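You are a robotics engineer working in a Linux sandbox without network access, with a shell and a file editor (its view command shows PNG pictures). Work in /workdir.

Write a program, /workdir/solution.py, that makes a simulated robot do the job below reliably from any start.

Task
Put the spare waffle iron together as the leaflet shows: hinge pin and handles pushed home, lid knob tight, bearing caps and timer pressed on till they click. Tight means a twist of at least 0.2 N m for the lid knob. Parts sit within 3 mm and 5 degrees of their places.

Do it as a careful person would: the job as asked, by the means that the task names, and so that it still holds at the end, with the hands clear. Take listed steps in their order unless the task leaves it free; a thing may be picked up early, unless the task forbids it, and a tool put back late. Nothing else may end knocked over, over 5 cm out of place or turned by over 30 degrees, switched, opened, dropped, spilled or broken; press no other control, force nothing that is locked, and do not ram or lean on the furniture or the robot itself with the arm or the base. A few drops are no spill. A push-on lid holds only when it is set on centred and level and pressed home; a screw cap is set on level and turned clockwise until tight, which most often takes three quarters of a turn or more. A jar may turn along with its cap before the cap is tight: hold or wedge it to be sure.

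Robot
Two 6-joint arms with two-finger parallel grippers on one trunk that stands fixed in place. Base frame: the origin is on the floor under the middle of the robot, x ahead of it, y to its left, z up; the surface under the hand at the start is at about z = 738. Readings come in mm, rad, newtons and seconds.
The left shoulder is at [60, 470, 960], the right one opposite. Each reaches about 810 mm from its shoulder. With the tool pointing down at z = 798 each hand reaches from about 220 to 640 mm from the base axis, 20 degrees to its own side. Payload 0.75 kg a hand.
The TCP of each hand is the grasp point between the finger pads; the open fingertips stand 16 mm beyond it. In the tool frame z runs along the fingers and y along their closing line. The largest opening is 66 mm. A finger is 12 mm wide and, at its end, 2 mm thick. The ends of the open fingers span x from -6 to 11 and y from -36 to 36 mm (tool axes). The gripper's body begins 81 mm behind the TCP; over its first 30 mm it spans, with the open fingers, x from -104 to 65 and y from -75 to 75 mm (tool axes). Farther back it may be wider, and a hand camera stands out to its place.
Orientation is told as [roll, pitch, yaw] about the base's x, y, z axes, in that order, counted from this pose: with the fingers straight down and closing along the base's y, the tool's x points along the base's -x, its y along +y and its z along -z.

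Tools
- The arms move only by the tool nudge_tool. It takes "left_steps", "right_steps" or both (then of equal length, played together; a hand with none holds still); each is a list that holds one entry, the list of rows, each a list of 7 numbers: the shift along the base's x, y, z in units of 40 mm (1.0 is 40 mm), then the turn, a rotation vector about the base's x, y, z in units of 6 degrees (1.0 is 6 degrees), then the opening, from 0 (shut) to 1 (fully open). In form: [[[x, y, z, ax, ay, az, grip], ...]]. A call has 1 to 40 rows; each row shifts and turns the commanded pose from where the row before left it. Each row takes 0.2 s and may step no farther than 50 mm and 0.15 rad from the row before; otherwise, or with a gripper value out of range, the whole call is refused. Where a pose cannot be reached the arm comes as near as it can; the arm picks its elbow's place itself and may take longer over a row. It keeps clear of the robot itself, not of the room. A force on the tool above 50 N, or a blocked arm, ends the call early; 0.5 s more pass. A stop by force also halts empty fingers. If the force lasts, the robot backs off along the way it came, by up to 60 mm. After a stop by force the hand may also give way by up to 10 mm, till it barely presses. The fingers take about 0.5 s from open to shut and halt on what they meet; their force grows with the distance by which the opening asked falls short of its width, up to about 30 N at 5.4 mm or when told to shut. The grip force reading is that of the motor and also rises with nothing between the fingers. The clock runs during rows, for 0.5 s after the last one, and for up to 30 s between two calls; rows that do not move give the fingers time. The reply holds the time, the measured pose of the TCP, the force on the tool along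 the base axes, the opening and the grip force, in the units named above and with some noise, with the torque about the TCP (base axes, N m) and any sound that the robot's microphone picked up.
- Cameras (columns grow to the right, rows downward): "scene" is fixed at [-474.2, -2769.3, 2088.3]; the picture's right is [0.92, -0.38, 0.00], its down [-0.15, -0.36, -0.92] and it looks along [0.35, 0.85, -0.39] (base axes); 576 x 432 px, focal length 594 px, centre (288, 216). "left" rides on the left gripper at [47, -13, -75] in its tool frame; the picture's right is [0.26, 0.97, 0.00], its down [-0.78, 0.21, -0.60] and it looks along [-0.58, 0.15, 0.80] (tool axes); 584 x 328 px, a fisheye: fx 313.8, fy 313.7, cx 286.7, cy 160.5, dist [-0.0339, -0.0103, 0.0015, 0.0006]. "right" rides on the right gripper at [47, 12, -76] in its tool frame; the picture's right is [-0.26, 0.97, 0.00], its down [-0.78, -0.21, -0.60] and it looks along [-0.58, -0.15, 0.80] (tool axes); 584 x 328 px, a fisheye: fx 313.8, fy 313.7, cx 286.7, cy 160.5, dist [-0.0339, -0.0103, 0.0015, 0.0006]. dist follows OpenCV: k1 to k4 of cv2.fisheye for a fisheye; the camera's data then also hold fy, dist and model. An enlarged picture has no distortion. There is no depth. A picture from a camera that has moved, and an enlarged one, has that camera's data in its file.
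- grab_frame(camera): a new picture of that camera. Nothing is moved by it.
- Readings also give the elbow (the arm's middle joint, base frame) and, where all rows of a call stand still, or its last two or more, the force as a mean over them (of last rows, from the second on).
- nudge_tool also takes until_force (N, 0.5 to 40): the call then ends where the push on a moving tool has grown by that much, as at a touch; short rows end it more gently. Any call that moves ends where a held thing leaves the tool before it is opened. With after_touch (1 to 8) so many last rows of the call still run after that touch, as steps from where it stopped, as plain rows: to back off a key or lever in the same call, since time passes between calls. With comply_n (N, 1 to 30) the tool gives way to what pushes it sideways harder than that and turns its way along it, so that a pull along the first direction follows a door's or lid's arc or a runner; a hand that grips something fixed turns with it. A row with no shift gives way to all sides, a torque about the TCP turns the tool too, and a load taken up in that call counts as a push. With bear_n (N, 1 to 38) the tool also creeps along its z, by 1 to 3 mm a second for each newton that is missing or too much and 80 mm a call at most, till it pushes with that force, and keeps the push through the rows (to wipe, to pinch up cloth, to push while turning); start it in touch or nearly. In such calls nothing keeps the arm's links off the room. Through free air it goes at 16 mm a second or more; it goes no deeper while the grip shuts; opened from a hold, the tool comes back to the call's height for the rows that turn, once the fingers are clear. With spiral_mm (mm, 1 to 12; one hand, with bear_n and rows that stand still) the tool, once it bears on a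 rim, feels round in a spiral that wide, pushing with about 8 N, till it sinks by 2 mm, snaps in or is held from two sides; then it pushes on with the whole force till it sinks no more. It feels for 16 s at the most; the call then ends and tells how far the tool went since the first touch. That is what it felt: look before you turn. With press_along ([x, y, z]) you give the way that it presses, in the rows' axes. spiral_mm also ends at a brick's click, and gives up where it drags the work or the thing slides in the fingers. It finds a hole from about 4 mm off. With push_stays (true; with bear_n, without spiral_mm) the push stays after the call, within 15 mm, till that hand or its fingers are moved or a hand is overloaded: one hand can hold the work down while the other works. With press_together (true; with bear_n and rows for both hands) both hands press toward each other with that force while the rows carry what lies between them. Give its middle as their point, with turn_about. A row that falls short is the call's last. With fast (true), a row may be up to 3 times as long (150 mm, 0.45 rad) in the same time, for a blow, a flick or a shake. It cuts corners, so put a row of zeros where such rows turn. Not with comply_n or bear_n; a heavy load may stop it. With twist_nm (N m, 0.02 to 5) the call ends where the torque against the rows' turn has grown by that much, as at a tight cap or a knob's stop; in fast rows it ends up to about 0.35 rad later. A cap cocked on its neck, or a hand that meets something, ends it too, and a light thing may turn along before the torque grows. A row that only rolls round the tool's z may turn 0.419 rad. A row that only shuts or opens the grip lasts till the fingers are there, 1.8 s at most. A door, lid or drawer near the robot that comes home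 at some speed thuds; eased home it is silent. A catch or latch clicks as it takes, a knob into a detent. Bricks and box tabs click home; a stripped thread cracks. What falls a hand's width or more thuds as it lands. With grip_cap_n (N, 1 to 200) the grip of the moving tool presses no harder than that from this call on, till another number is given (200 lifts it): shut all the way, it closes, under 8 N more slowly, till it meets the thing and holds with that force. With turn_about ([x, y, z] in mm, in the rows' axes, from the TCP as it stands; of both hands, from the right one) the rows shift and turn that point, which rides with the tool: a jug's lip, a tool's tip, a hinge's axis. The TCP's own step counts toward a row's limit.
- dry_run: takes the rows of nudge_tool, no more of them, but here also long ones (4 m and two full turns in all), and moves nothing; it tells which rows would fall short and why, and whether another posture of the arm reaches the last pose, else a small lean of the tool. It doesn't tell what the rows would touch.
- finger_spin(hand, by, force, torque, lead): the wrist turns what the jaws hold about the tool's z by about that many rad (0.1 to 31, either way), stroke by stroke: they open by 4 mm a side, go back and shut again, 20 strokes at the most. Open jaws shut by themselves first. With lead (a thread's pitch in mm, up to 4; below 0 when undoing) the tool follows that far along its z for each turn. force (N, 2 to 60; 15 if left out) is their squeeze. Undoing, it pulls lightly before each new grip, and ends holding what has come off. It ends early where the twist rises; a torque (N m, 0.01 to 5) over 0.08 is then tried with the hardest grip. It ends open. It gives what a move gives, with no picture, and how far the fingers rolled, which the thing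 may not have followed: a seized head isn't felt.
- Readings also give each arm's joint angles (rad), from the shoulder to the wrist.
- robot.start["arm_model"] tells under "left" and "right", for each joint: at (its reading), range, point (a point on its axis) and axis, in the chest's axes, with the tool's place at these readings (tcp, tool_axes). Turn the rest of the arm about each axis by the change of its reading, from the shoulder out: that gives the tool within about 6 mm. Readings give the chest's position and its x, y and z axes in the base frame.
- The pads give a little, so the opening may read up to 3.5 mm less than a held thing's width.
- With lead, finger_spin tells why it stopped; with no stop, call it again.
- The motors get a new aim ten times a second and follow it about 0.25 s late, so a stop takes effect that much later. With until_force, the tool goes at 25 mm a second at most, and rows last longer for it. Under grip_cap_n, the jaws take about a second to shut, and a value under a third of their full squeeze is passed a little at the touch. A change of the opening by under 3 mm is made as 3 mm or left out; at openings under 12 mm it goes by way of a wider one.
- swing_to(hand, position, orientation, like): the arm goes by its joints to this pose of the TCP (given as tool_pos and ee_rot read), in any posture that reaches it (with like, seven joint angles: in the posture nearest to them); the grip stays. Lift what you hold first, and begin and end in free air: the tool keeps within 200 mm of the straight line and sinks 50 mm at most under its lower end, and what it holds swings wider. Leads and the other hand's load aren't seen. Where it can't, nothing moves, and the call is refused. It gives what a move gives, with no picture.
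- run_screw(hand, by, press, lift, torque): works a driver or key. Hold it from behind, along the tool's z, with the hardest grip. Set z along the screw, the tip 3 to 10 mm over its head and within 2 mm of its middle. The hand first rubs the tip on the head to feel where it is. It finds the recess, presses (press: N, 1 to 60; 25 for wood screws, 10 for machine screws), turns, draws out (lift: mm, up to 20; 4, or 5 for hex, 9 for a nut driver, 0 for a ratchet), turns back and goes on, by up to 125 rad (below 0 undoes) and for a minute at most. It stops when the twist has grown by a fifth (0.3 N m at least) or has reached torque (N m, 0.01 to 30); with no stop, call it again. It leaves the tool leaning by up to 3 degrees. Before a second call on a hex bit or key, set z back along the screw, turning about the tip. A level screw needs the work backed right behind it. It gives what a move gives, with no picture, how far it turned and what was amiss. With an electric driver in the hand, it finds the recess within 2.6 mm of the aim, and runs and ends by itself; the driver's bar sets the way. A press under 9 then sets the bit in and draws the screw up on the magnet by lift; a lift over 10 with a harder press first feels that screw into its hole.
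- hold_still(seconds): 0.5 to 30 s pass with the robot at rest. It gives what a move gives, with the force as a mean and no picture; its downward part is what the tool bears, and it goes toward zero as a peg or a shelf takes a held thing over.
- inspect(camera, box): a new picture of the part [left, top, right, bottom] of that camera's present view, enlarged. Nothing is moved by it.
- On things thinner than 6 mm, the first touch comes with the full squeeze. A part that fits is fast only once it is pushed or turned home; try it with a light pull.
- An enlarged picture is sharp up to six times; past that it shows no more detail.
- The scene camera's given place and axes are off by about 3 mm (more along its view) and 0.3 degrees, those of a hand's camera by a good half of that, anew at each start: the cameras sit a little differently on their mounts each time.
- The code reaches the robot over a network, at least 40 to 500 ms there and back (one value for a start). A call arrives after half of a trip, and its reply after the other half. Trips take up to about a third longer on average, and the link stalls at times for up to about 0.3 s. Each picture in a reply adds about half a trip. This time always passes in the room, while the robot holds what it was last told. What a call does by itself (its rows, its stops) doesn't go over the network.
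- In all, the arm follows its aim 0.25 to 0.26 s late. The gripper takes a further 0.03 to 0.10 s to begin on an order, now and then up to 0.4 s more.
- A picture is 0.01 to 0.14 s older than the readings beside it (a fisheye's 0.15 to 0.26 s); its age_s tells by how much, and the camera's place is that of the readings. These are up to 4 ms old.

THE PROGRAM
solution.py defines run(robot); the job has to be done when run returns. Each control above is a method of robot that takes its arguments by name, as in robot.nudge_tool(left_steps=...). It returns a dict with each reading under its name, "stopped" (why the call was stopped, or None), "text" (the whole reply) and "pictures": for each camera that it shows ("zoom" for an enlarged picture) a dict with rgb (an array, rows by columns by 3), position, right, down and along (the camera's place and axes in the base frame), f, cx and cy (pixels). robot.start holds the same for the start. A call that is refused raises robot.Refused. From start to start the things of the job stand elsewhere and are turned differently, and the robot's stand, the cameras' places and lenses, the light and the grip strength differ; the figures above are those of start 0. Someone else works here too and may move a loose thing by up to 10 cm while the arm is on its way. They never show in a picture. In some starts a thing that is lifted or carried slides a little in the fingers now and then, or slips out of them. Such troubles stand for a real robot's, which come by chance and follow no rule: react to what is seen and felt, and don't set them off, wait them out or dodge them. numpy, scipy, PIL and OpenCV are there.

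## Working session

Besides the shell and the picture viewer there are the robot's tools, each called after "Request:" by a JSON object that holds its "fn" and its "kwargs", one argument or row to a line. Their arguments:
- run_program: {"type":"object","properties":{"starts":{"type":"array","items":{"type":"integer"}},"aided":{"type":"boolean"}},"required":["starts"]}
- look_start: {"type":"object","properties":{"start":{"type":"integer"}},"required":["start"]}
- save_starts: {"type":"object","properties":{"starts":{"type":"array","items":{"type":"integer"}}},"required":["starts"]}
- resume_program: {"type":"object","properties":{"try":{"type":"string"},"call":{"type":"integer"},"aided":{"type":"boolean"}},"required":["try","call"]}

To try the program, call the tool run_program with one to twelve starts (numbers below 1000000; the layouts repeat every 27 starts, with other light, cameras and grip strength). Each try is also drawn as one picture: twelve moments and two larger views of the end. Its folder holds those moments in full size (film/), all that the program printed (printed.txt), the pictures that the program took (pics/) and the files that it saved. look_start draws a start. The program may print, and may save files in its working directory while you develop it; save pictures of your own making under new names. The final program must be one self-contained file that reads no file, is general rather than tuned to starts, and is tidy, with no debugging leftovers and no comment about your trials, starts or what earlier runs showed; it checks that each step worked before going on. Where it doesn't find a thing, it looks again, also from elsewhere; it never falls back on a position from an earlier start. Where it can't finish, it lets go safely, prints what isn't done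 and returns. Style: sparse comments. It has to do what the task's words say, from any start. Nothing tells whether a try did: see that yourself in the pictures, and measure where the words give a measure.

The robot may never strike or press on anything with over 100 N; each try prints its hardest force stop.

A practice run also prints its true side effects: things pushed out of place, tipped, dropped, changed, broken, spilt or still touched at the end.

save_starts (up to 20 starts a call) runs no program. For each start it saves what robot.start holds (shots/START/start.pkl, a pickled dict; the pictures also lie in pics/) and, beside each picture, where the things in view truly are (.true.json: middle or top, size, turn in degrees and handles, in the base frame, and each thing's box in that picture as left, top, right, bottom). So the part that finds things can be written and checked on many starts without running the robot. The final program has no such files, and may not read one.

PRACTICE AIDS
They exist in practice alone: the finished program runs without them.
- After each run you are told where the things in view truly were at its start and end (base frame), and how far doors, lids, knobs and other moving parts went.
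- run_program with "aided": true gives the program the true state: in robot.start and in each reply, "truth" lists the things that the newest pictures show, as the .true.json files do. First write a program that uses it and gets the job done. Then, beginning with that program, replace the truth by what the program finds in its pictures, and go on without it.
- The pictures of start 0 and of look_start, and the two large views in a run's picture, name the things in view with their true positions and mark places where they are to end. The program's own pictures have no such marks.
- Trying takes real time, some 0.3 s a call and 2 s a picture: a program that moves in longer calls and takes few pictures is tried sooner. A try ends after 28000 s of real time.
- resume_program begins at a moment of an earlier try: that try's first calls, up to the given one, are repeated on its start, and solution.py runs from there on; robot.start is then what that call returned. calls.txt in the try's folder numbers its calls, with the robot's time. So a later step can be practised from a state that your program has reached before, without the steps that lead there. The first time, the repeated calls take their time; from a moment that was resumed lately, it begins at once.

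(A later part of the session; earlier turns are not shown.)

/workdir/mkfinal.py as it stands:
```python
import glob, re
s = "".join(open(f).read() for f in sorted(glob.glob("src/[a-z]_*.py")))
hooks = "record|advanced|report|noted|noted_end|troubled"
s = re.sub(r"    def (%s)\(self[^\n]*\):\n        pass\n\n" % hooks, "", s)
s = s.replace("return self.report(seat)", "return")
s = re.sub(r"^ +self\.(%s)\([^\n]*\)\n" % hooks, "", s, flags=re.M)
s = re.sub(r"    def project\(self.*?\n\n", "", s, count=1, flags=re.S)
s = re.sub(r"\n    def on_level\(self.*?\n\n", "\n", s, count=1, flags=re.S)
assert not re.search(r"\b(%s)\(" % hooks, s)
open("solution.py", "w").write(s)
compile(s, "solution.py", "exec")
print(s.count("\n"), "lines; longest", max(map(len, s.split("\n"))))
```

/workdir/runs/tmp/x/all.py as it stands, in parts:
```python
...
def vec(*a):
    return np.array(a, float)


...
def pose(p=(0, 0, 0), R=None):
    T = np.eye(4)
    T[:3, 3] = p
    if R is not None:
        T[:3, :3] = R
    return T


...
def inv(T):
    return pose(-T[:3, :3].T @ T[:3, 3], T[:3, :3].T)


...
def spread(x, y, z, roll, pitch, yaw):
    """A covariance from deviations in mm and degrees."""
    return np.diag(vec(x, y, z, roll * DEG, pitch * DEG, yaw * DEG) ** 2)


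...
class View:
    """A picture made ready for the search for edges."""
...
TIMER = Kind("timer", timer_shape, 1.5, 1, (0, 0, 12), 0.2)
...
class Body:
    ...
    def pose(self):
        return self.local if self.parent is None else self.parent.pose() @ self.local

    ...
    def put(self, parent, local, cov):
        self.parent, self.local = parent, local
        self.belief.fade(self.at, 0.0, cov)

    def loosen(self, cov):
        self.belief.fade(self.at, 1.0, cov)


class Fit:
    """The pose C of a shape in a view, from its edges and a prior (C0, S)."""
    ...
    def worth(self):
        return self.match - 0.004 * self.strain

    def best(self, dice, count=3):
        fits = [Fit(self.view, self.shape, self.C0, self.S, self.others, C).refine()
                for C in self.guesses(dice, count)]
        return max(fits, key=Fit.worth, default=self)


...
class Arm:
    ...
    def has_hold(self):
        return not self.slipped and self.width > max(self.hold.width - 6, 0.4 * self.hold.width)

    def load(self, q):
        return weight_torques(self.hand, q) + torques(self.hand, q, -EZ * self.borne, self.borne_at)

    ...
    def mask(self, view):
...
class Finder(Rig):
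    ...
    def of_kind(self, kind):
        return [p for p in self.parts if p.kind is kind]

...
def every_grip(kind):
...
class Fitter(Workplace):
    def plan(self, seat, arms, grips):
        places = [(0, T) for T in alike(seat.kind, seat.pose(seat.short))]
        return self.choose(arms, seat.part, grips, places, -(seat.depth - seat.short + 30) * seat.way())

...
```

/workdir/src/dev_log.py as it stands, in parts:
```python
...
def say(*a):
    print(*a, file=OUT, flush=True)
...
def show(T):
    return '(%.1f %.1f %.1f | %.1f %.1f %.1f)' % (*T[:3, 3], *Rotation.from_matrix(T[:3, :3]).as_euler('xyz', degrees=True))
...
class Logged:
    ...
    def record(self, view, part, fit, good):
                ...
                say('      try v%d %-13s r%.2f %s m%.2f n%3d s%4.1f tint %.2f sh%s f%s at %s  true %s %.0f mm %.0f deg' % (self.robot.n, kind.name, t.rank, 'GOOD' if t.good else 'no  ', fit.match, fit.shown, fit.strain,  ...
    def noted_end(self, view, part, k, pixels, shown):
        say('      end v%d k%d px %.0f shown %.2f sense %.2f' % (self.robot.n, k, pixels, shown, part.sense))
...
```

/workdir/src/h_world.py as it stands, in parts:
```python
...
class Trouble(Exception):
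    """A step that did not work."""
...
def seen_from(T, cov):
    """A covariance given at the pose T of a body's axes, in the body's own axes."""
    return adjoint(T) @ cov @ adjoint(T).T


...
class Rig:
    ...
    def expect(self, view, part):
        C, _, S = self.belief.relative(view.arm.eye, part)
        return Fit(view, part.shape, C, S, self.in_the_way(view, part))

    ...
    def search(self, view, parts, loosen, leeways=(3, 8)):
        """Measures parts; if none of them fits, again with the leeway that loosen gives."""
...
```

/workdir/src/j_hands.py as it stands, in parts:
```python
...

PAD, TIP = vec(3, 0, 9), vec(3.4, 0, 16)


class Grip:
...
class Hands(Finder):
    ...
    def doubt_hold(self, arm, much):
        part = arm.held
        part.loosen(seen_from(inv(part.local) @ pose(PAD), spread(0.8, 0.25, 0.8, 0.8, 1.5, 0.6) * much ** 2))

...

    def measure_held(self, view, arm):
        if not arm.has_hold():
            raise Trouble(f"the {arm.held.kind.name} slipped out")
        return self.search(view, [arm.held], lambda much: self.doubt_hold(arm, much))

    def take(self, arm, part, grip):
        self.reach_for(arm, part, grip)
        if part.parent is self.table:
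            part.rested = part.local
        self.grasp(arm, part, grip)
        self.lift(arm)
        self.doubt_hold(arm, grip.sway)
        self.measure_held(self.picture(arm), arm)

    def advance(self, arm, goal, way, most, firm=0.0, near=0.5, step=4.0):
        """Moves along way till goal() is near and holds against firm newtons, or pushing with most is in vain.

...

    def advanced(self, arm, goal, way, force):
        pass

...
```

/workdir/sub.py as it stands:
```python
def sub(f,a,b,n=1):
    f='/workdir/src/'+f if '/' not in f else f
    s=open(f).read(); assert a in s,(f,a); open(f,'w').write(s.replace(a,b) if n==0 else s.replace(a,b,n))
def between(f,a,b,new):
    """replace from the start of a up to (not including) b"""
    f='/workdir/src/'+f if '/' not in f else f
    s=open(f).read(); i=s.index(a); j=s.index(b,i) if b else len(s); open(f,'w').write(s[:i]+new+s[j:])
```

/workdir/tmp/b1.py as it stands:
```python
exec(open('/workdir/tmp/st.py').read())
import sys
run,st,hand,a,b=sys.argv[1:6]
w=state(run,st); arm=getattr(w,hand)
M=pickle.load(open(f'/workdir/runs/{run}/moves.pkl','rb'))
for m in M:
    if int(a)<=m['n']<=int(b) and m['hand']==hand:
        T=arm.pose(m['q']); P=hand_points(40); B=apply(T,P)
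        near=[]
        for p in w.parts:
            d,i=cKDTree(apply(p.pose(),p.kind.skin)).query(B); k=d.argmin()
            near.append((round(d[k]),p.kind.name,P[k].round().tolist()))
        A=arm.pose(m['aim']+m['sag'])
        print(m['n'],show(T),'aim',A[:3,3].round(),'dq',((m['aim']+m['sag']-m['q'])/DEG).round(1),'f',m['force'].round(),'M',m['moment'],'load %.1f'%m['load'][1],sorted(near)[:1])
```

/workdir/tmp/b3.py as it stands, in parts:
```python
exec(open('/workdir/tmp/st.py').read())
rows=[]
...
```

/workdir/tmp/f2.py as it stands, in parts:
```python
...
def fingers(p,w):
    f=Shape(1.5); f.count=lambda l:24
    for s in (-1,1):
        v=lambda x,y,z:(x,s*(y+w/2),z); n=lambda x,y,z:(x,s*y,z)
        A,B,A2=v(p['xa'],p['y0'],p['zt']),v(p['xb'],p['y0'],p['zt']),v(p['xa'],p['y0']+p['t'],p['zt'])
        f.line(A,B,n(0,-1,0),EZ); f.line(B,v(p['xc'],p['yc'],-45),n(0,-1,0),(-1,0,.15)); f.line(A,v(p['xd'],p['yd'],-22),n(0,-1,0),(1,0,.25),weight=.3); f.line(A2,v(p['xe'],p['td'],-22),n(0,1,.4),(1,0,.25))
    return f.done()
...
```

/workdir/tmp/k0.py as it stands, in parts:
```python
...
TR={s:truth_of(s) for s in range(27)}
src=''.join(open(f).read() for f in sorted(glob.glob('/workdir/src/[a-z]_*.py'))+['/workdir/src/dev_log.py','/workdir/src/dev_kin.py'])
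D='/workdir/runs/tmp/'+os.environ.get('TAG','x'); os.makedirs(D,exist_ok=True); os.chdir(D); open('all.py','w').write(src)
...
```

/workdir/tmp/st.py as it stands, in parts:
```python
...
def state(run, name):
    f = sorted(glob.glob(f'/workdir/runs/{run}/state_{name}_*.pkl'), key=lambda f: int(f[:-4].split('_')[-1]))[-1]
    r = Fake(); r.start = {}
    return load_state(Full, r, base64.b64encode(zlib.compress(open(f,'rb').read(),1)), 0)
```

View /workdir/tmp/a.png

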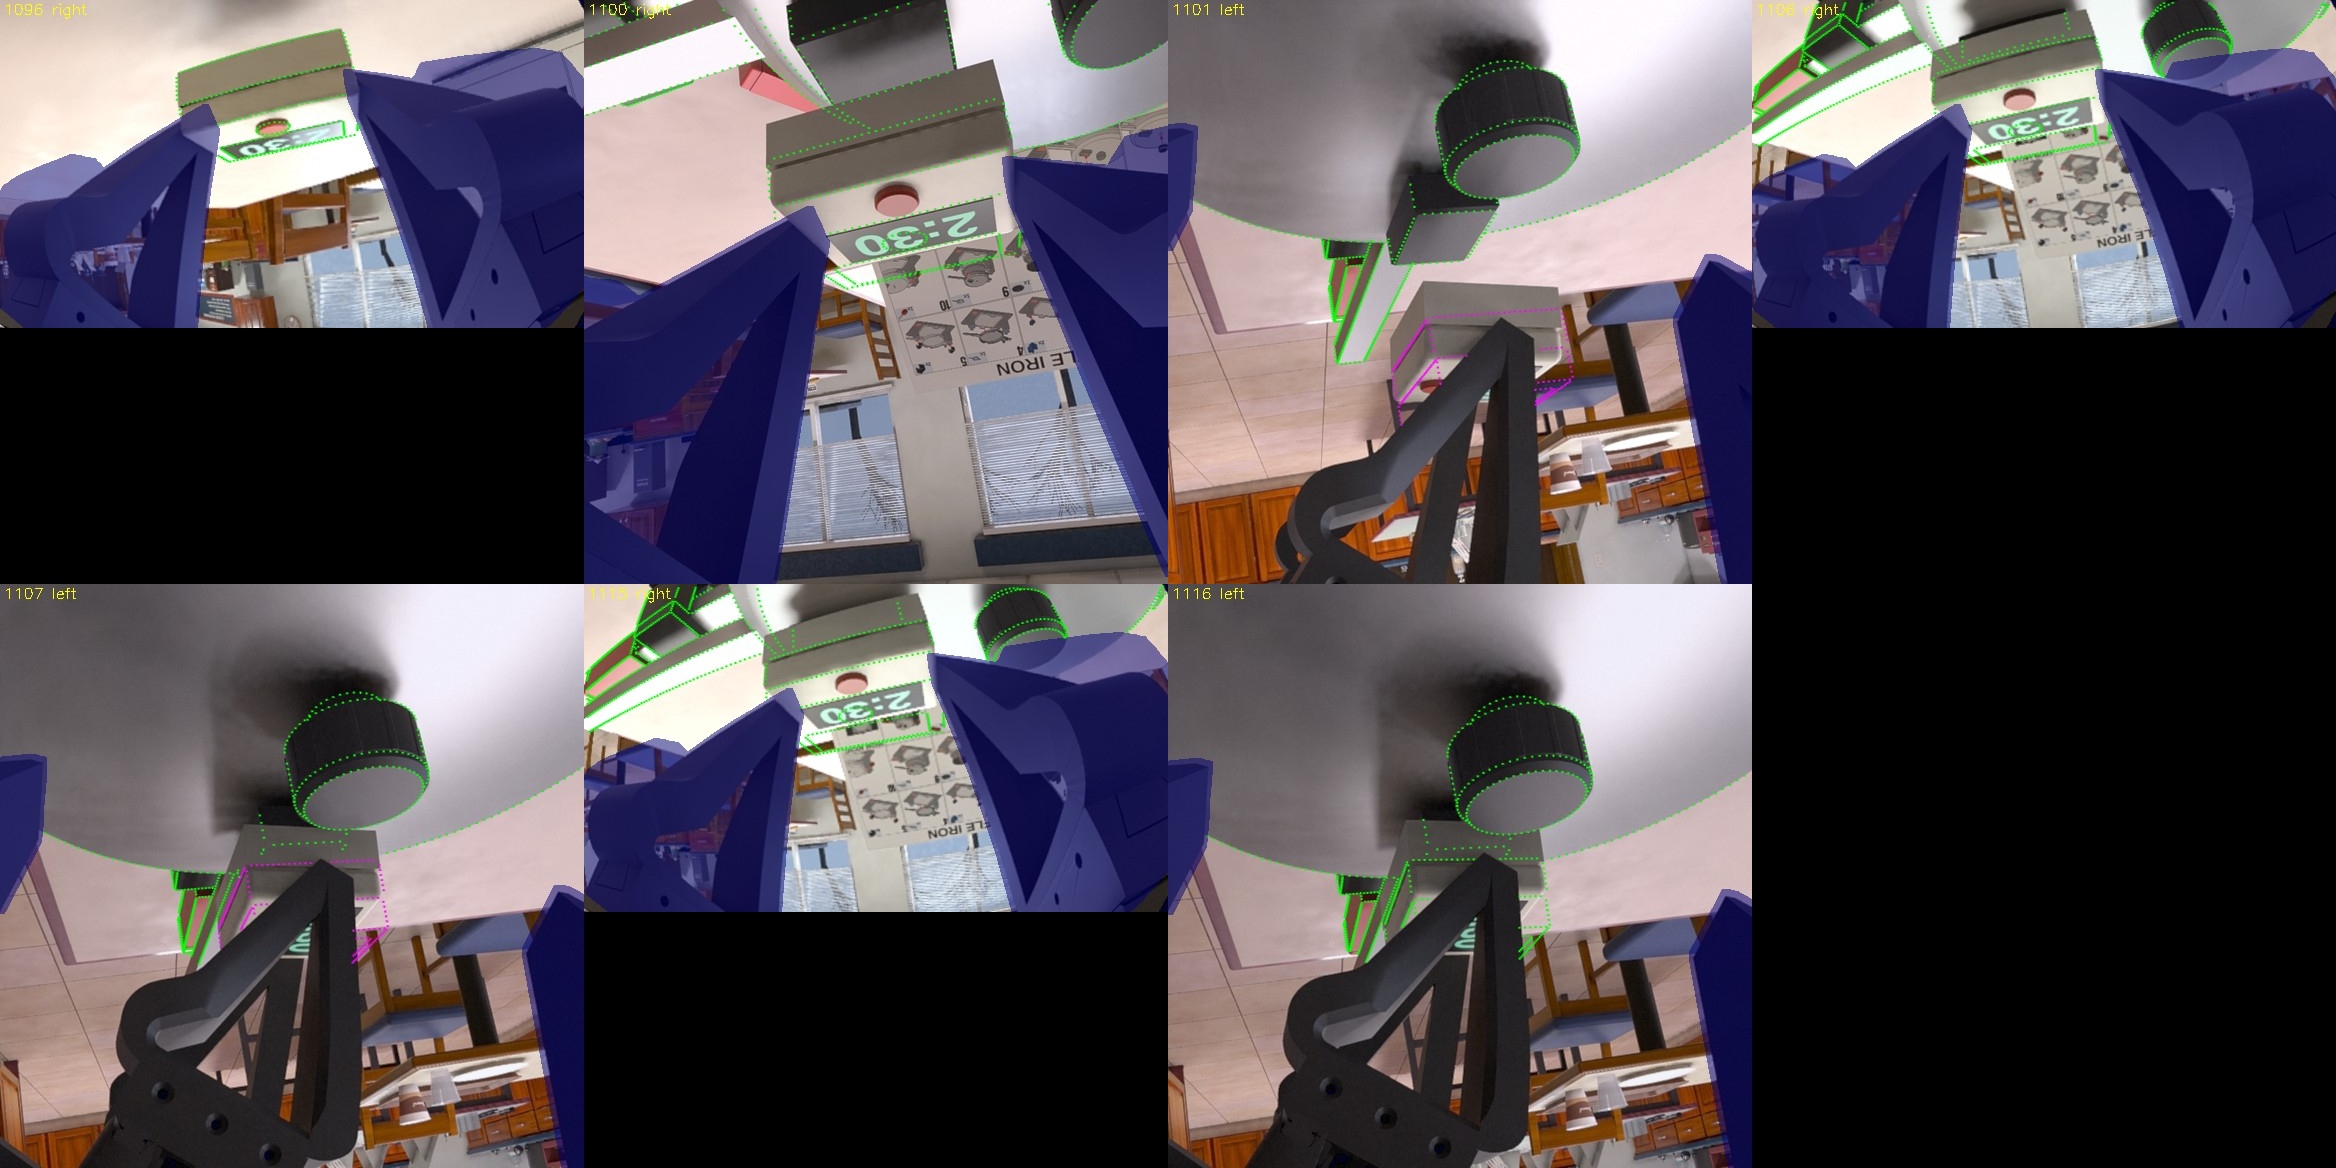

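```bash
cd /workdir && sed -n '/^class Fit/,$p' src/e_belief.py; sed -n '/^class Belief/,/^class /p' src/e_belief.py; grep -n "def measure_all" -A16 src/*.py | cut -d- -f3- | cut -c1-140; cat tmp/st.py; ls runs/058_start59 | grep -v "^v" | head -30; ls runs/058_start59/pics | head -3;  ls runs/058_start59/pics | wc -l
```

```text
class Fit:
    """The pose C of a shape in a view, from its edges and a prior (C0, S)."""

    def __init__(self, view, shape, C0, S, others=(), start=None):
        self.view, self.shape, self.C0, self.S, self.others = view, shape, C0, S, others
        self.C = C0 if start is None else start
        self.H = np.zeros((6, 6))
        self.match = self.shown = self.strain = 0.0

    def trace(self, most=400):
        return Trace(self.view, self.shape, self.C, self.others, most)

    def guesses(self, dice, count=3):
        """The likeliest poses, by trying many from the prior on the edge maps."""
        t = self.trace(140)
        if len(t.uv) < 12:
            return []
        root = np.linalg.cholesky(self.S)
        P, cam = apply(self.C, t.X), self.view.cam
        flow = np.array([cam.pixels(apply(self.C @ screw(0.01 * e), t.X)) - cam.pixels(P) for e in root.T]) * 100
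        reach = np.sqrt(np.mean(((flow * t.normal).sum(2) ** 2).sum(0)))
        if reach < 1.5:
            return [self.C]
        t.weight /= t.weight.sum()

        def scores(z, blur):
            uv = t.uv.astype(np.float32) + np.tensordot(z.astype(np.float32), flow.astype(np.float32), 1) + 0.5
            u, v = (np.clip(uv[..., k], 0, self.view.size[k] - 1).astype(int) for k in (0, 1))
            return self.view.edge_maps(blur)[t.bin, v, u] @ t.weight - 0.004 * (z * z).sum(1)

        blur = 2 if reach < 5 else 4 if reach < 18 else 7
        z = dice.randn(int(np.clip(60 * reach ** 1.7, 600, 16000)), 6) * 1.3
        z[0] = 0
        score, found = scores(z, blur), []
        across = (flow * t.normal).sum(2)
        metric = (across * t.weight) @ across.T
        jog = np.linalg.cholesky(np.linalg.inv(np.eye(6) + metric / blur ** 2))
        for _ in range(count):
            best = z[score.argmax()]
            score[(((z - best) @ metric) * (z - best)).sum(1) < (1.2 * blur) ** 2] = -9
            for size, fine in ((1.0, blur), (0.6, min(blur, 4)), (0.4, 2), (0.2, 2)):
                near = best + np.vstack([np.zeros(6), dice.randn(300, 6) @ jog.T * size])
                best = near[scores(near, fine).argmax()]
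            found.append(self.C @ screw(root @ best))
        return found

    def refine(self):
        stiff = np.linalg.inv(self.S)
        for reach, blurs in ((8, (2.5, 2.0, 1.6, 1.3)), (4, (1.2, 1.0, 1.0))):
            t = self.trace()
            if len(t.uv) < 12:
                self.match = self.shown = 0.0
                return self
            t.search(reach)
            scale = self.view.cam.f[0] / np.linalg.norm(apply(self.C, t.X), axis=1)
            for blur in blurs:
                d, trust = t.pull(self.C, blur)
                w = trust * t.weight
                w *= min(0.3, 24 / (w.sum() + 1e-9)) / (0.45 ** 2 + (0.22 * scale) ** 2)
                J = t.slopes(self.C)
                self.H = (J.T * w) @ J
                off = unscrew(inv(self.C0) @ self.C)
                self.C = self.C @ screw(np.linalg.solve(self.H + stiff, (J.T * w) @ d - stiff @ off))
        weight = t.weight * np.where(t.outline, 1.0, 0.5)
        self.shown = t.weight.sum()
        self.match = t.pull(self.C, np.maximum(1.0, 0.25 * scale)[:, None])[1] @ weight / weight.sum()
        self.soften(t.X, np.median(scale), stiff)
        return self

    def soften(self, X, scale, stiff):
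        """Allows for the errors that all edges of one view share, and for more if the fit is strained."""
        middle = X.mean(0)
        sight = middle - inv(self.C)[:3, 3]
        radius = max(np.sqrt(((X - middle) ** 2).sum(1).mean()), 5.0)
        error = np.hypot(0.15, 0.25 / scale)
        N = np.diag(np.r_[np.full(3, error), np.full(3, error / radius + 0.03 * DEG)] ** 2)
        N[:3, :3] += np.outer(sight, sight) * (1.3 * error / radius) ** 2
        N = adjoint(pose(middle)) @ N @ adjoint(pose(middle)).T
        H = self.H + 0.01 * stiff
        seen = np.linalg.solve(H, (H + stiff) @ unscrew(inv(self.C0) @ self.C))
        N = N + np.linalg.inv(H)
        self.strain = seen @ np.linalg.solve(N + self.S, seen)
        self.H = np.linalg.inv(N * max(1.0, self.strain / 7))
        self.taken = self.C0 @ screw(np.linalg.solve(self.H + stiff, self.H @ seen))

    def worth(self):
        return self.match - 0.004 * self.strain

    def best(self, dice, count=3):
        fits = [Fit(self.view, self.shape, self.C0, self.S, self.others, C).refine()
                for C in self.guesses(dice, count)]
        return max(fits, key=Fit.worth, default=self)
class Belief:
    """A Kalman filter over the arms' errors, the cameras' mounts and the places of all things."""

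    def __init__(self):
        self.P = np.zeros((0, 0))
        self.nodes = []
        self.dice = np.random.RandomState(1)

    def add(self, node, cov):
        node.at = slice(len(self.P), len(self.P) + len(cov))
        self.P = np.pad(self.P, (0, len(cov)))
        self.P[node.at, node.at] = cov
        self.nodes.append(node)

    def fade(self, at, kept, cov):
        self.P[at, :] *= kept
        self.P[:, at] *= kept
        self.P[at, at] += cov

    def snapshot(self):
        state = lambda node: {k: v for k, v in vars(node).items() if k in ("local", "errors")}
        return self.P.copy(), {node: state(node) for node in self.nodes}

    def restore(self, snapshot):
        self.P, self.nodes = snapshot[0].copy(), list(snapshot[1])
        for node in self.nodes:
            vars(node).update(snapshot[1][node])

    def relative(self, eye, body):
        """The body's pose in the camera, its slopes against the state, and its covariance."""
        C = inv(eye.pose()) @ body.pose()
        G = body.slopes() - adjoint(inv(C)) @ eye.slopes()
        return C, G, G @ self.P @ G.T + spread(0.1, 0.1, 0.1, 0.05, 0.05, 0.05)

    def take(self, eye, body, fit):
        C, G, S = self.relative(eye, body)
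        PG = self.P @ G.T
        gain = PG @ np.linalg.inv(S)
        dx = gain @ unscrew(inv(C) @ fit.taken)
        goal = C @ screw(G @ dx)
        for _ in range(2):
            for node in self.nodes:
                node.shift(dx[node.at])
            dx = gain @ unscrew(inv(body.pose()) @ eye.pose() @ goal)
        self.P = self.P - PG @ np.linalg.solve(np.eye(6) + fit.H @ S, fit.H) @ PG.T
        self.P = (self.P + self.P.T) / 2


class Body:
src/dev_kin.py:17:    def measure_all(self, *a, **k): pass
    def troubled(self, t):
        import traceback; say('TROUBLE', t); traceback.print_exc(file=OUT); print('   trouble', self.doing, t)
    def press(self, *a):
        super().press(*a); self.clicks += 1
    def move_large(self, part, *a):
        print(' mv', part.kind.name[:3], end=''); super().move_large(part, *a)
    def find_anew(self, part): pass
    rolls = 0
    def pin_roll(self, seat):
        self.look_over(self.right, seat.part); self.rolls += 1
        return (0.7, -0.7, 0.1, 0)[self.rolls - 1]
    def fit_clip(self, seat):
        super().fit_clip(seat); self.holds_fast(seat)
    def stroke(self, *a): return True
    def draw_nearer(self, part):
        was = part.pose(); super().draw_nearer(part); print('   drag', part.kind.name, gap(was, part.pose())[0].round())

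src/i_survey.py:219:    def measure_all(self, view, but=None, within=420):
        """Checks the parts near the camera; one that is missed in plain view too often counts as lost."""
        eye = view.arm.eye.pose()[:3, 3]
        near = [p for p in self.parts if p is not but and np.linalg.norm(p.centre() - eye) < within]
        for part in sorted(near, key=lambda p: (p.trust < 2, -p.shape.size)):
            if part.trust < 2 and not self.in_plain_view(view, part):
                continue
            seen = self.measure(view, part, 0.41 if part.trust > 1 else 0.51 - 0.03 * self.turn)
            part.trust = min(3, part.trust + (seen is True) - (seen is False and self.in_plain_view(view, part)))
            if part.trust <= 0 and part.parent is self.table and not part.fitted:
                self.lose(part)

    def scan(self, arm):
        view = self.picture(arm)
        self.measure_all(view, within=640)
        self.find_small(view, self.find_large(view))

exec(open('/workdir/tmp/k0.py').read())
import io, base64, zlib
def state(run, name):
    f = sorted(glob.glob(f'/workdir/runs/{run}/state_{name}_*.pkl'), key=lambda f: int(f[:-4].split('_')[-1]))[-1]
    r = Fake(); r.start = {}
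    return load_state(Full, r, base64.b64encode(zlib.compress(open(f,'rb').read(),1)), 0)
calls.txt
film
film.png
moves.pkl
out.txt
pics
printed.txt
solution.py
state_s0_319.pkl
state_s10_924.pkl
state_s11_993.pkl
state_s12_1084.pkl
state_s13_1612.pkl
state_s14_1694.pkl
state_s14_1697.pkl
state_s14_1700.pkl
state_s14_1705.pkl
state_s14_1708.pkl
state_s14_1711.pkl
state_s14_1755.pkl
state_s1_417.pkl
state_s2_453.pkl
state_s3_488.pkl
state_s4_535.pkl
state_s5_592.pkl
state_s6_646.pkl
state_s7_710.pkl
state_s8_788.pkl
state_s9_882.pkl
state_table_101.pkl
000_left.json
000_left.png
000_right.json
784
```

```bash
cd /workdir && cat > tmp/p.py <<'E'
from sub import *
between('j_hands.py','    def measure_held(self','    def take(self','''    def measure_held(self, view, arm):
        """Measures the held part; a fit that is clearly better some way off means that it has slid in the fingers."""
        part, dice = arm.held, self.belief.dice
        if not arm.has_hold():
            raise Trouble(f"the {part.kind.name} slipped out")
        near, slid = self.expect(view, part).best(dice), seen_from(inv(part.local) @ pose(PAD), SLIP)
        far = Fit(view, part.shape, near.C0, near.S + slid, near.others).best(dice, 6)
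        self.report2(view, part, near, far)
        if far.shown > max(40, 0.7 * near.shown) and far.worth() > max(0.55, near.worth() + 0.1):
            part.loosen(slid)
            self.belief.take(view.arm.eye, part, far)
            self.record(view, part, far, True)
            return True
        return self.search(view, [part], lambda much: self.doubt_hold(arm, much))

''')
sub('j_hands.py','PAD, TIP = vec(3, 0, 9), vec(3.4, 0, 16)\n','PAD, TIP = vec(3, 0, 9), vec(3.4, 0, 16)\nSLIP = spread(5, 0.3, 5, 1, 8, 1)\n')
sub('j_hands.py','    def advanced(self, arm, goal, way, force):\n','    def report2(self, view, part, near, far):\n        pass\n\n    def advanced(self, arm, goal, way, force):\n')
sub('dev_log.py','    def noted_end(self,','''    def report2(self, view, part, near, far):
        say('      wide v%d %s %-13s near %.2f n%d far %.2f n%d gain %.2f d%s' % (self.robot.n, view.arm.hand[0], part.kind.name, near.worth(), near.shown, far.worth(), far.shown, far.worth() - near.worth(), show(inv(near.C) @ far.C)))
    def noted_end(self,''')
E
PYTHONPATH=. python tmp/p.py; sed -i 's/record|advanced|report|noted/record|advanced|report2|report|noted/' mkfinal.py; cat sub.py; sed -n 1,16p src/dev_kin.py | cut -c1-160; grep -n "def measure_held" -A18 src/j_hands.py | tail -5; cat tmp/k0.py | head -20 | cut -c1-200; grep -c "grab_frame\|inspect" runs/058_start59/calls.txt; ls runs/058_start59/pics | tail -4; cat runs/058_start59/pics/$(ls runs/058_start59/pics | grep zoom.json | head -1) | tr -d ' \n' | cut -c1-600
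```

```text
def sub(f,a,b,n=1):
    f='/workdir/src/'+f if '/' not in f else f
    s=open(f).read(); assert a in s,(f,a); open(f,'w').write(s.replace(a,b) if n==0 else s.replace(a,b,n))
def between(f,a,b,new):
    """replace from the start of a up to (not including) b"""
    f='/workdir/src/'+f if '/' not in f else f
    s=open(f).read(); i=s.index(a); j=s.index(b,i) if b else len(s); open(f,'w').write(s[:i]+new+s[j:])

class Kin:
    """kinematic stand-in: arms go exactly where planned, pictures always agree"""
    def send(self, plans, **how):
        for arm in plans:
            arm.q = arm.last.copy()
            arm.width = 66 * arm.grip if arm.grip > 0 or getattr(arm, 'meets', None) is None else arm.meets
        self.calls += 1
        return True
    calls = pics = 0
    def get_in_step(self, arm): pass
    def picture(self, arm, *a):
        self.pics += 1
        return type('V', (), dict(arm=arm))
    def measure(self, view, part, least=0): return True
    def measure_work(self, *a, **k): return True
259-
260-    def take(self, arm, part, grip):
261-        self.reach_for(arm, part, grip)
262-        if part.parent is self.table:
263-            part.rested = part.local
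import pickle,os,sys,glob,traceback
sys.path.insert(0,'/workdir')
from topview import truth_of
TR={s:truth_of(s) for s in range(27)}
src=''.join(open(f).read() for f in sorted(glob.glob('/workdir/src/[a-z]_*.py'))+['/workdir/src/dev_log.py','/workdir/src/dev_kin.py'])
D='/workdir/runs/tmp/'+os.environ.get('TAG','x'); os.makedirs(D,exist_ok=True); os.chdir(D); open('all.py','w').write(src)
exec(compile(src,'all.py','exec'))
Arm.learn=lambda self:None
Top=globals().get('Job',Workplace)
class Dev(Kin,Job): pass
class Fake:
    class Refused(Exception): pass
def world(s):
    f=Fake(); f.start=pickle.load(open(f'/workdir/shots/{s}/start.pkl','rb')); w=Dev(f)
    T=true_parts(dict(truth=TR[s])); zt=T[0][1][2,3]; w.table.local[2,3]=zt
    for k,P,t in T: w.parts.append(Part(w.belief,k,w.table,shifted(P,(0,0,-zt)),spread(3,3,.15,.05,.05,1)))
    w.leaflet=apply(w.of_kind(FRAME)[0].pose(),crust(corners(pm(260),(135,345),(0,275)),12.0))
    return w
389
988_zoom.json
988_zoom.png
990_right.json
990_right.png
{"position":[233.7,-467.1,1104.8],"right":[0.254,0.9672,0.0064],"down":[0.7769,-0.2079,0.5942],"along":[0.5761,-0.1459,-0.8043],"f":435.1,"cx":298.0,"cy":283.7,"age_s":0.21}
```

```bash
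cd /workdir && sed -i 's/^    def measure_work(self, \*a, \*\*k): return True/&\n    def measure_held(self, view, arm):\n        if not arm.has_hold(): raise Trouble("slipped")\n        return True/' src/dev_kin.py && cat > tmp/t1.py <<'E'
exec(open('/workdir/tmp/st.py').read())
import json,time
from PIL import Image
run='058_start59'
def pic(n):
    f=glob.glob(f'/workdir/runs/{run}/pics/{n}_*.json')[0]; p=json.load(open(f)); p['rgb']=np.array(Image.open(f[:-4]+'png').convert('RGB')); return p
M={m['n']:m for m in pickle.load(open(f'/workdir/runs/{run}/moves.pkl','rb')) if m['hand']=='right'}
say=print
for seed in range(3):
    w=state(run,'s12'); arm=w.right; seat=w.seats[12]; part=seat.part=w.of_kind(TIMER)[0]; w.belief.dice=np.random.RandomState(seed)
    _,_,grip,_=w.plan(seat,[arm],every_grip(TIMER))
    part.put(arm,inv(grip.shut),np.zeros((6,6))); arm.held=part; arm.hold=grip; arm.width=47.1; arm.slipped=False
    for n,much in ((1096,1.4),(1100,1),(1106,.5),(1115,1.5),(1143,1.5)):
        arm.q=M[max(k for k in M if k<n)]['q']
        v=View(pic(n)); v.arm=arm; arm.mask(v); w.robot.n=n
        w.doubt_hold(arm,much); t=time.time(); w.measure_held(v,arm); print('   %.2f s'%(time.time()-t))
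E
python tmp/t1.py 2>&1 | paste - - - | cut -c1-230
```

```text
Traceback (most recent call last):	  File "/workdir/tmp/t1.py", line 15, in <module>	    v=View(pic(n)); v.arm=arm; arm.mask(v); w.robot.n=n
```

```bash
cd /workdir && ls runs/058_start59/pics | grep png | sort -n | awk -F_ '$1>1075 && $1<1150' | tr '\n' ' '; ls runs/058_start59/pics | grep png | sort -n | tail -1; sed -n '1084,1101p' runs/058_start59/calls.txt | grep -v nudge
```

```text
1076_zoom.png 1077_zoom.png 1085_zoom.png 1086_zoom.png 1091_zoom.png 1092_zoom.png 1094_right.png 1106_zoom.png 1114_zoom.png 1124_zoom.png 1132_zoom.png 1146_zoom.png 1915_scene.png
1084 2225.8 s inspect
1086 2232.6 s grab_frame
1096 2250.4 s grab_frame
1098 2260.3 s swing_to
1100 2264.7 s inspect
1101 2265.5 s inspect
```

```bash
cd /workdir && python - <<'E'
s=open('tmp/t1.py').read()
s=s.replace("f=glob.glob(f'/workdir/runs/{run}/pics/{n}_*.json')[0];","f=FS[n];")
s=s.replace("def pic(n):","""FS=dict(zip([int(l.split()[0]) for l in open(f'/workdir/runs/{run}/calls.txt') if 'grab' in l or 'inspect' in l],sorted([f for f in glob.glob(f'/workdir/runs/{run}/pics/*.json') if '/000_' not in f and 'true' not in f],key=lambda f:int(f.split('/')[-1].split('_')[0]))))
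print(len(FS),FS[1096],FS[1100])
def pic(n):""")
open('tmp/t1.py','w').write(s)
E
python tmp/t1.py 2>&1 | grep -v "^   [0-9]" | cut -c1-130 | head -24
```

```text
389 /workdir/runs/058_start59/pics/1163_right.json /workdir/runs/058_start59/pics/1168_zoom.json
      wide v1096 r timer         near 0.78 n214 far 0.80 n214 gain 0.01 d(-0.1 -0.3 0.1 | -0.2 0.1 0.2)
    v1096 r timer         ok  m0.79 n215 s 2.4 d(-0.0 -1.6 1.3 | -0.1 0.1 0.0) 
      wide v1100 r timer         near 0.48 n226 far 0.73 n249 gain 0.25 d(-0.4 -1.6 -6.5 | 2.1 0.8 1.0)
    v1100 r timer         ok  m0.74 n249 s 1.8 d(-0.2 0.0 -5.9 | 4.7 0.3 0.1) 
      wide v1106 r timer         near 0.76 n238 far 0.76 n238 gain -0.00 d(-0.0 0.1 -0.1 | -0.1 0.1 0.1)
    v1106 r timer         ok  m0.75 n238 s 0.8 d(0.0 0.3 -0.6 | -0.1 0.2 0.2) 
      wide v1115 r timer         near 0.76 n239 far 0.75 n239 gain -0.00 d(0.0 -0.0 -0.0 | -0.1 -0.1 0.1)
    v1115 r timer         ok  m0.75 n239 s 0.2 d(-0.1 0.3 -0.2 | 0.1 0.4 0.3) 
      wide v1143 r timer         near 0.80 n238 far 0.80 n238 gain 0.00 d(-0.0 0.0 0.0 | 0.0 0.0 0.0)
    v1143 r timer         ok  m0.80 n238 s 0.0 d(0.0 0.2 -0.1 | 0.1 -0.1 0.1) 
      wide v1096 r timer         near 0.78 n214 far 0.80 n214 gain 0.01 d(-0.1 -0.3 0.1 | -0.2 0.1 0.2)
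    v1096 r timer         ok  m0.79 n214 s 2.4 d(-0.0 -1.6 1.3 | -0.1 0.1 0.0) 
      wide v1100 r timer         near 0.49 n226 far 0.74 n249 gain 0.25 d(-0.3 -1.8 -6.5 | 1.8 0.7 1.0)
    v1100 r timer         ok  m0.74 n249 s 1.7 d(-0.1 -0.2 -5.8 | 4.4 0.1 0.1) 
      wide v1106 r timer         near 0.76 n238 far 0.77 n237 gain 0.02 d(-0.0 0.1 -0.1 | -0.0 0.0 0.0)
    v1106 r timer         ok  m0.77 n238 s 1.0 d(-0.0 0.5 -0.7 | -0.0 0.2 0.1) 
      wide v1115 r timer         near 0.76 n238 far 0.76 n239 gain -0.00 d(-0.1 -0.0 0.1 | 0.2 0.3 0.2)
    v1115 r timer         ok  m0.75 n239 s 0.7 d(-0.2 0.4 0.0 | 0.7 0.8 0.5) 
      wide v1143 r timer         near 0.80 n238 far 0.80 n238 gain 0.00 d(0.0 0.0 -0.0 | 0.0 -0.1 -0.1)
    v1143 r timer         ok  m0.80 n238 s 0.1 d(0.1 0.2 -0.3 | -0.3 -0.2 0.0) 
      wide v1096 r timer         near 0.78 n215 far 0.80 n214 gain 0.02 d(-0.1 -0.3 0.1 | -0.1 0.1 0.2)
    v1096 r timer         ok  m0.79 n214 s 2.4 d(-0.0 -1.6 1.3 | -0.1 0.1 0.0) 
      wide v1100 r timer         near 0.48 n226 far 0.71 n247 gain 0.22 d(-0.5 -2.1 -6.2 | 2.0 1.1 1.5)
```

```bash
cd /workdir && python tmp/b1.py 058_start66 s14 right 1132 1147 | cut -c1-130; echo; python tmp/b1.py 058_start66 s14 right 1187 1202 | cut -c1-130; echo;  python tmp/b1.py 058_start61 s14 right 1303 1316 | cut -c1-130; sed -n '135,227p' src/f_arm.py
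```

```text
1132 (347.6 -14.0 974.8 | -179.9 0.1 -179.3) aim [347. -13. 967.] dq [ 0.1  1.  -0.2  0.   0.2  0.3] f [ -9. -15.  -4.] M [ 0.3  -
1134 (348.0 -12.3 953.6 | 179.8 0.1 -179.8) aim [346. -15. 953.] dq [-0.1 -1.   1.9  0.4 -1.1 -0.1] f [ 8. 13.  2.] M [-0.3   0.04
1135 (346.3 -14.4 938.0 | -179.6 -0.3 -179.7) aim [345. -17. 943.] dq [-0.2 -1.4  1.4  0.4 -0.7 -0.5] f [12. 19.  1.] M [-0.29  0.
1136 (346.3 -14.7 944.3 | 180.0 -0.3 -179.3) aim [347. -16. 952.] dq [-0.2 -1.3  0.8  0.2 -0.6 -0.3] f [ 1.  2. -5.] M [ 0.22 -0.2
1137 (347.1 -15.5 924.3 | 179.8 0.1 -179.4) aim [347. -18. 913.] dq [-0.1  0.7  0.9  0.1 -0.6 -0. ] f [1. 1. 4.] M [-0.19  0.24  0
1138 (347.1 -14.6 919.4 | 180.0 0.0 -179.4) aim [346. -14. 911.] dq [-0.   0.7  0.3  0.3 -0.6  0. ] f [-6. -9.  1.] M [-0.26  0.09
1139 (347.4 -12.6 918.3 | 179.5 0.3 -179.4) aim [345. -16. 906.] dq [-0.1  0.8  0.9  0.4 -0.2 -0.1] f [4. 5. 4.] M [-0.25  0.08  0
1140 (346.8 -13.1 918.2 | 179.7 0.2 -179.4) aim [346. -17. 906.] dq [-0.2  0.8  0.9  0.1 -0.1 -0.4] f [-3. -4.  4.] M [ 0.23 -0.19
1141 (346.2 -13.2 917.5 | 179.7 0.1 -179.4) aim [346. -20. 905.] dq [-0.3  0.7  1.2 -0.1 -0.  -0.5] f [ 6. 11.  8.] M [-0.23  0.06
1142 (344.9 -13.1 916.5 | 179.8 -0.1 -179.3) aim [346. -20. 905.] dq [-0.5  0.5  1.4 -0.2 -0.3 -0.5] f [ 6. 11.  8.] M [-0.22  0.0
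1143 (346.1 -13.1 917.7 | 179.7 0.1 -179.3) aim [346. -16. 913.] dq [-0.2  0.   0.9  0.1 -0.3 -0.3] f [ 8. 14.  6.] M [-0.36  0.05
1144 (346.1 -13.1 917.7 | 179.6 0.2 -179.3) aim [346. -16. 913.] dq [-0.2  0.1  0.7  0.1 -0.1 -0.3] f [ 8. 14.  7.] M [-0.32  0.04
1145 (346.5 -13.5 945.0 | 179.9 0.2 -179.3) aim [347. -14. 953.] dq [-0.2 -1.2  0.5  0.3 -0.4 -0.3] f [ 3.  5. -5.] M [ 0.13  0.04
1146 (346.8 -13.3 969.3 | 179.8 0.3 -179.2) aim [347. -14. 971.] dq [-0.1 -0.4  0.3  0.1 -0.1 -0.2] f [-2. -4. -5.] M [ 0.18 -0.21
1147 (298.5 -47.8 1014.0 | -171.2 3.6 -129.2) aim [ 297.  -50. 1018.] dq [ 0.  -0.9  0.6 -0.  -0.2 -0.3] f [ 8. 15.  3.] M [-0.04 

1187 (346.2 -13.1 973.4 | -179.5 -0.6 -179.3) aim [347. -14. 964.] dq [-0.3  0.4  1.1  0.2 -0.8 -0. ] f [-10. -15.  -4.] M [ 0.15 
1189 (346.0 -14.8 946.2 | -179.9 -0.2 -179.2) aim [348. -17. 950.] dq [-0.3 -0.9  0.9  0.  -0.6 -0.2] f [12. 19.  1.] M [-0.18  0.
1190 (346.9 -14.7 945.8 | 179.9 -0.2 -179.3) aim [347. -17. 938.] dq [-0.2  0.1  1.3  0.2 -0.9 -0.2] f [4. 7. 3.] M [-0.31  0.09 -
1191 (347.2 -14.5 942.1 | -179.9 -0.4 -179.2) aim [345. -16. 931.] dq [ 0.1  0.4  1.4 -0.1 -0.9  0.1] f [-4. -7. -0.] M [ 0.24 -0.
1192 (346.0 -15.0 942.5 | -179.7 -0.1 -179.3) aim [345. -16. 946.] dq [-0.  -1.1  1.2  0.2 -0.7 -0. ] f [10. 14. -0.] M [-0.19  0.
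1193 (345.9 -15.1 922.5 | -179.9 0.0 -179.4) aim [345. -17. 912.] dq [-0.2  0.7  0.9  0.5 -0.6 -0.4] f [0. 1. 4.] M [-0.3   0.11  
1194 (344.9 -14.3 918.4 | -179.9 -0.5 -179.3) aim [345. -17. 906.] dq [-0.3  0.6  1.2  0.3 -0.9 -0.4] f [-5. -7.  3.] M [-0.08 -0.
1195 (345.3 -13.3 918.0 | 180.0 -0.6 -179.3) aim [347. -16. 908.] dq [-0.3  0.6  0.9 -0.1 -0.8 -0.6] f [-10. -14.   0.] M [ 0.19 -
1196 (345.2 -13.3 917.8 | 179.9 -0.4 -179.3) aim [347. -18. 912.] dq [-0.5 -0.2  1.3  0.  -0.7 -0.7] f [ 9. 15.  7.] M [-0.19  0.2
1197 (345.2 -13.4 917.8 | 179.9 -0.4 -179.2) aim [348. -19. 915.] dq [-0.6 -0.5  1.4  0.  -0.7 -0.7] f [3. 6. 2.] M [ 0.28 -0.1  -
1198 (345.6 -13.1 918.2 | 179.8 -0.3 -179.2) aim [347. -15. 915.] dq [-0.3 -0.   0.7  0.2 -0.5 -0.5] f [3. 5. 1.] M [-0.23  0.03  
1199 (345.6 -13.1 918.2 | 179.8 -0.3 -179.2) aim [347. -15. 915.] dq [-0.3 -0.   0.7  0.2 -0.5 -0.5] f [3. 4. 0.] M [-0.19  0.   -
1200 (345.3 -13.1 946.2 | 179.9 -0.5 -179.2) aim [347. -14. 954.] dq [-0.2 -1.   0.3  0.1 -0.3 -0.3] f [ 2.  4. -5.] M [ 0.3  -0.0
1201 (344.3 -12.8 970.3 | 179.7 -0.5 -179.2) aim [347. -14. 970.] dq [-0.3  0.2 -0.2  0.1  0.1 -0.4] f [-4. -5. -4.] M [ 0.17 -0.2
1202 (337.2 -42.6 1036.9 | -177.6 -9.3 -113.9) aim [ 337.  -42. 1028.] dq [ 0.   0.1  1.9  0.1 -1.  -0.3] f [-10. -16.  -6.] M [ 0

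1303 (338.5 -7.6 967.7 | -179.9 0.4 -179.2) aim [339.  -7. 960.] dq [ 0.   0.9 -0.2  0.   0.  -0.1] f [ -9. -16.  -4.] M [ 0.26 -0
1305 (337.1 -9.8 938.1 | -179.7 0.2 -179.0) aim [339. -10. 944.] dq [-0.3 -0.5 -0.3  0.5  0.1 -0.3] f [11. 20.  2.] M [-0.29  0.08
1306 (338.3 -9.3 937.7 | 179.7 -0.1 -179.0) aim [340. -10. 941.] dq [-0.2 -0.3  0.1  0.1 -0.1 -0.1] f [ 9. 16.  2.] M [-0.24  0.06
1307 (339.3 -10.2 913.4 | -179.8 0.1 -179.5) aim [339. -11. 905.] dq [-0.   0.9  0.1  0.  -0.  -0.3] f [1. 3. 4.] M [-0.24  0.14 -
1308 (339.5 -9.6 911.2 | 179.9 0.2 -179.0) aim [338. -10. 903.] dq [ 0.   0.7  0.3  0.2 -0.2 -0.3] f [2. 3. 2.] M [-0.28  0.09 -0.
1309 (339.6 -9.0 910.6 | 179.9 0.6 -179.2) aim [339. -11. 903.] dq [-0.1  0.7  0.1  0.2  0.2 -0.3] f [3. 6. 5.] M [-0.21  0.2  -0.
1310 (338.7 -9.6 910.3 | 179.9 0.6 -179.2) aim [337. -12. 908.] dq [-0.2  0.2  0.   0.5  0.6 -0.6] f [10. 17.  5.] M [-0.19  0.14 
1311 (337.9 -9.8 910.6 | 179.9 0.1 -179.1) aim [339. -11. 901.] dq [-0.2  1.2 -0.4  0.1  0.2 -0.4] f [ -7. -12.  -1.] M [ 0.22 -0.
1312 (337.7 -10.2 910.7 | -180.0 0.1 -179.1) aim [339. -10. 910.] dq [-0.2  0.3 -0.5  0.2  0.2 -0.4] f [-1. -2. -3.] M [ 0.13 -0.1
1313 (337.7 -10.2 910.7 | -180.0 0.1 -179.1) aim [339. -10. 910.] dq [-0.2  0.3 -0.5  0.2  0.2 -0.4] f [-1. -2. -2.] M [ 0.13 -0.1
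1314 (336.9 -10.8 940.1 | -179.9 -0.2 -179.0) aim [339.  -9. 949.] dq [-0.2 -0.5 -0.8  0.1  0.2 -0.2] f [ 2.  4. -5.] M [-0.02 -0.
1315 (336.2 -11.0 964.2 | -179.9 -0.4 -178.8) aim [339. -10. 970.] dq [-0.2 -0.2 -0.9  0.1  0.3 -0.2] f [-1. -1. -5.] M [ 0.25 -0.
1316 (304.2 -59.7 1012.5 | -171.4 4.2 -113.3) aim [ 303.  -60. 1016.] dq [ 0.1 -0.5  0.2 -0.1  0.  -0.4] f [ 7. 14.  3.] M [-0.03 
        base, tool = self._ends()
        return base @ forward(self.hand, q + self._offsets(q)) @ tool

    def joints(self, T, margin=0.05):
        """The readings at which the tool truly is at T, or None."""
        base, tool = self._ends()
        q = joints_for(self.hand, inv(base) @ T @ inv(tool))
        if q is None or margin and T[0, 3] < 420 and from_body(self.hand, T) < 12:
            return None
        q = q - self._offsets(q - self.errors[:6])
        inside = np.all(q > Q_LOW + margin) and np.all(q < Q_HIGH - margin)
        return q if inside and q[2] > 0.3 + margin and q[4] > 0.15 + margin else None

    def slopes(self):
        axes, points, T = arm_axes(self.hand, self.q + self._offsets(self.q))
        J = np.vstack([(np.cross(axes, T[:3, 3] - points) @ T[:3, :3]).T, (axes @ T[:3, :3]).T])
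        G = np.zeros((6, len(self.belief.P)))
        G[:, self.at] = np.hstack([J, J * (self.q - Q_MID), J * self.load(self.q),
                                   adjoint(inv(T) @ pose(shoulder(self.hand))), np.eye(6), np.eye(6)])
        return G

    def shift(self, dx):
        self.errors = self.errors + dx

    def sag(self, q):
        return GIVE * (self.load(q) - (1 - SAG) * weight_torques(self.hand, q))

    def drag(self, q):
        """How far friction lets each joint trail its aim."""
        return DRAG + DRAG_BY_LOAD * np.abs(self.load(q))

    def softness(self, way):
        """How far the tool gives along a direction, in mm for each newton."""
        return 1000 * GIVE @ torques(self.hand, self.q, way) ** 2

    def rows(self, path, push=None):
        """Rows for a list of joint readings; push is a force that the tool is to exert at the end."""
        rows, self.eased = [], None
        for k, q in enumerate(path):
            drag = self.drag(q)
            self.side = np.clip(self.side + (q - self.last) / (0.04 * DEG + 0.1 * drag), -1, 1)
            self.aim = q - self.sag(q) - self.bias + self.side * drag
            if push is not None:
                self.aim = self.aim + GIVE * torques(self.hand, q, push[k])
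            rows += self.rows_to(forward(self.hand, self.aim))
            self.last = q
        return rows

    def rows_to(self, T):
        shift = T[:3, 3] - self.command[:3, 3]
        turn = rotvec(T[:3, :3] @ self.command[:3, :3].T)
        n = int(max(np.linalg.norm(shift) / 48, np.linalg.norm(turn) / 0.145)) + 1
        self.command = T
        return [[*map(float, shift / 40 / n), *map(float, turn / (6 * DEG) / n), self.grip]] * n

    def still(self, count):
        return [[0.0] * 6 + [self.grip]] * count

    def learn(self):
        """After a move through free air: correct the sag by where the joints came to rest."""
        if self.side[1] < 0 and self.effort(self.q, self.borne) > STRENGTH:
            return
        off, drag = self.q - self.aim - self.sag(self.q) - self.bias, self.drag(self.q)
        sliding = np.abs(self.side) > 0.9
        beyond = off - np.clip(off, -drag, drag)
        self.bias += np.where(sliding, 0.5 * (off + self.side * drag + beyond), beyond)
        self.side = np.clip(-(self.q - self.aim - self.sag(self.q) - self.bias) / drag, -1, 1)
        if np.abs(self.bias).max() > 2 * DEG:
            self.bias[:] = 0
            self.lose_track()

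    def lose_track(self):
        """After a stop the robot's own aim is not known; it is to be set to where the arm is."""
        self.side[:] = 0
        self.aim = self.q - self.sag(self.q) - self.bias
        self.command = self.astray = forward(self.hand, self.aim)

    def limbs(self, q=None):
        elbow, wrist, _ = arm_points(self.hand, self.q if q is None else q)
        return np.vstack([np.linspace(shoulder(self.hand), elbow, 6)[2:], np.linspace(elbow, wrist, 9)[1:]])

    def mask(self, view):
        covered = np.zeros(view.free.shape, np.uint8)
        back = inv(self.eye.local)
        for k in BOTH:
            for piece in (FINGER, KNUCKLE):
                P = apply(back, (piece + EY * self.width / 2) * (1, k, 1))
                P = P[P[:, 2] > 1]
                rim = P[ConvexHull(P[:, :2] / P[:, 2:]).vertices]
                rim = np.concatenate([np.linspace(rim[i - 1], rim[i], 8) for i in range(len(rim))])
                cv2.fillPoly(covered, [np.clip(view.cam.pixels(rim), -9000, 9000).round().astype(np.int32)], 1)
        grow = 2 * int(1.5 + view.cam.f[0] / 300) + 1
        view.free = (cv2.dilate(covered, np.ones((grow, grow))) == 0) & (view.rgb.max(2) > 0)
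```

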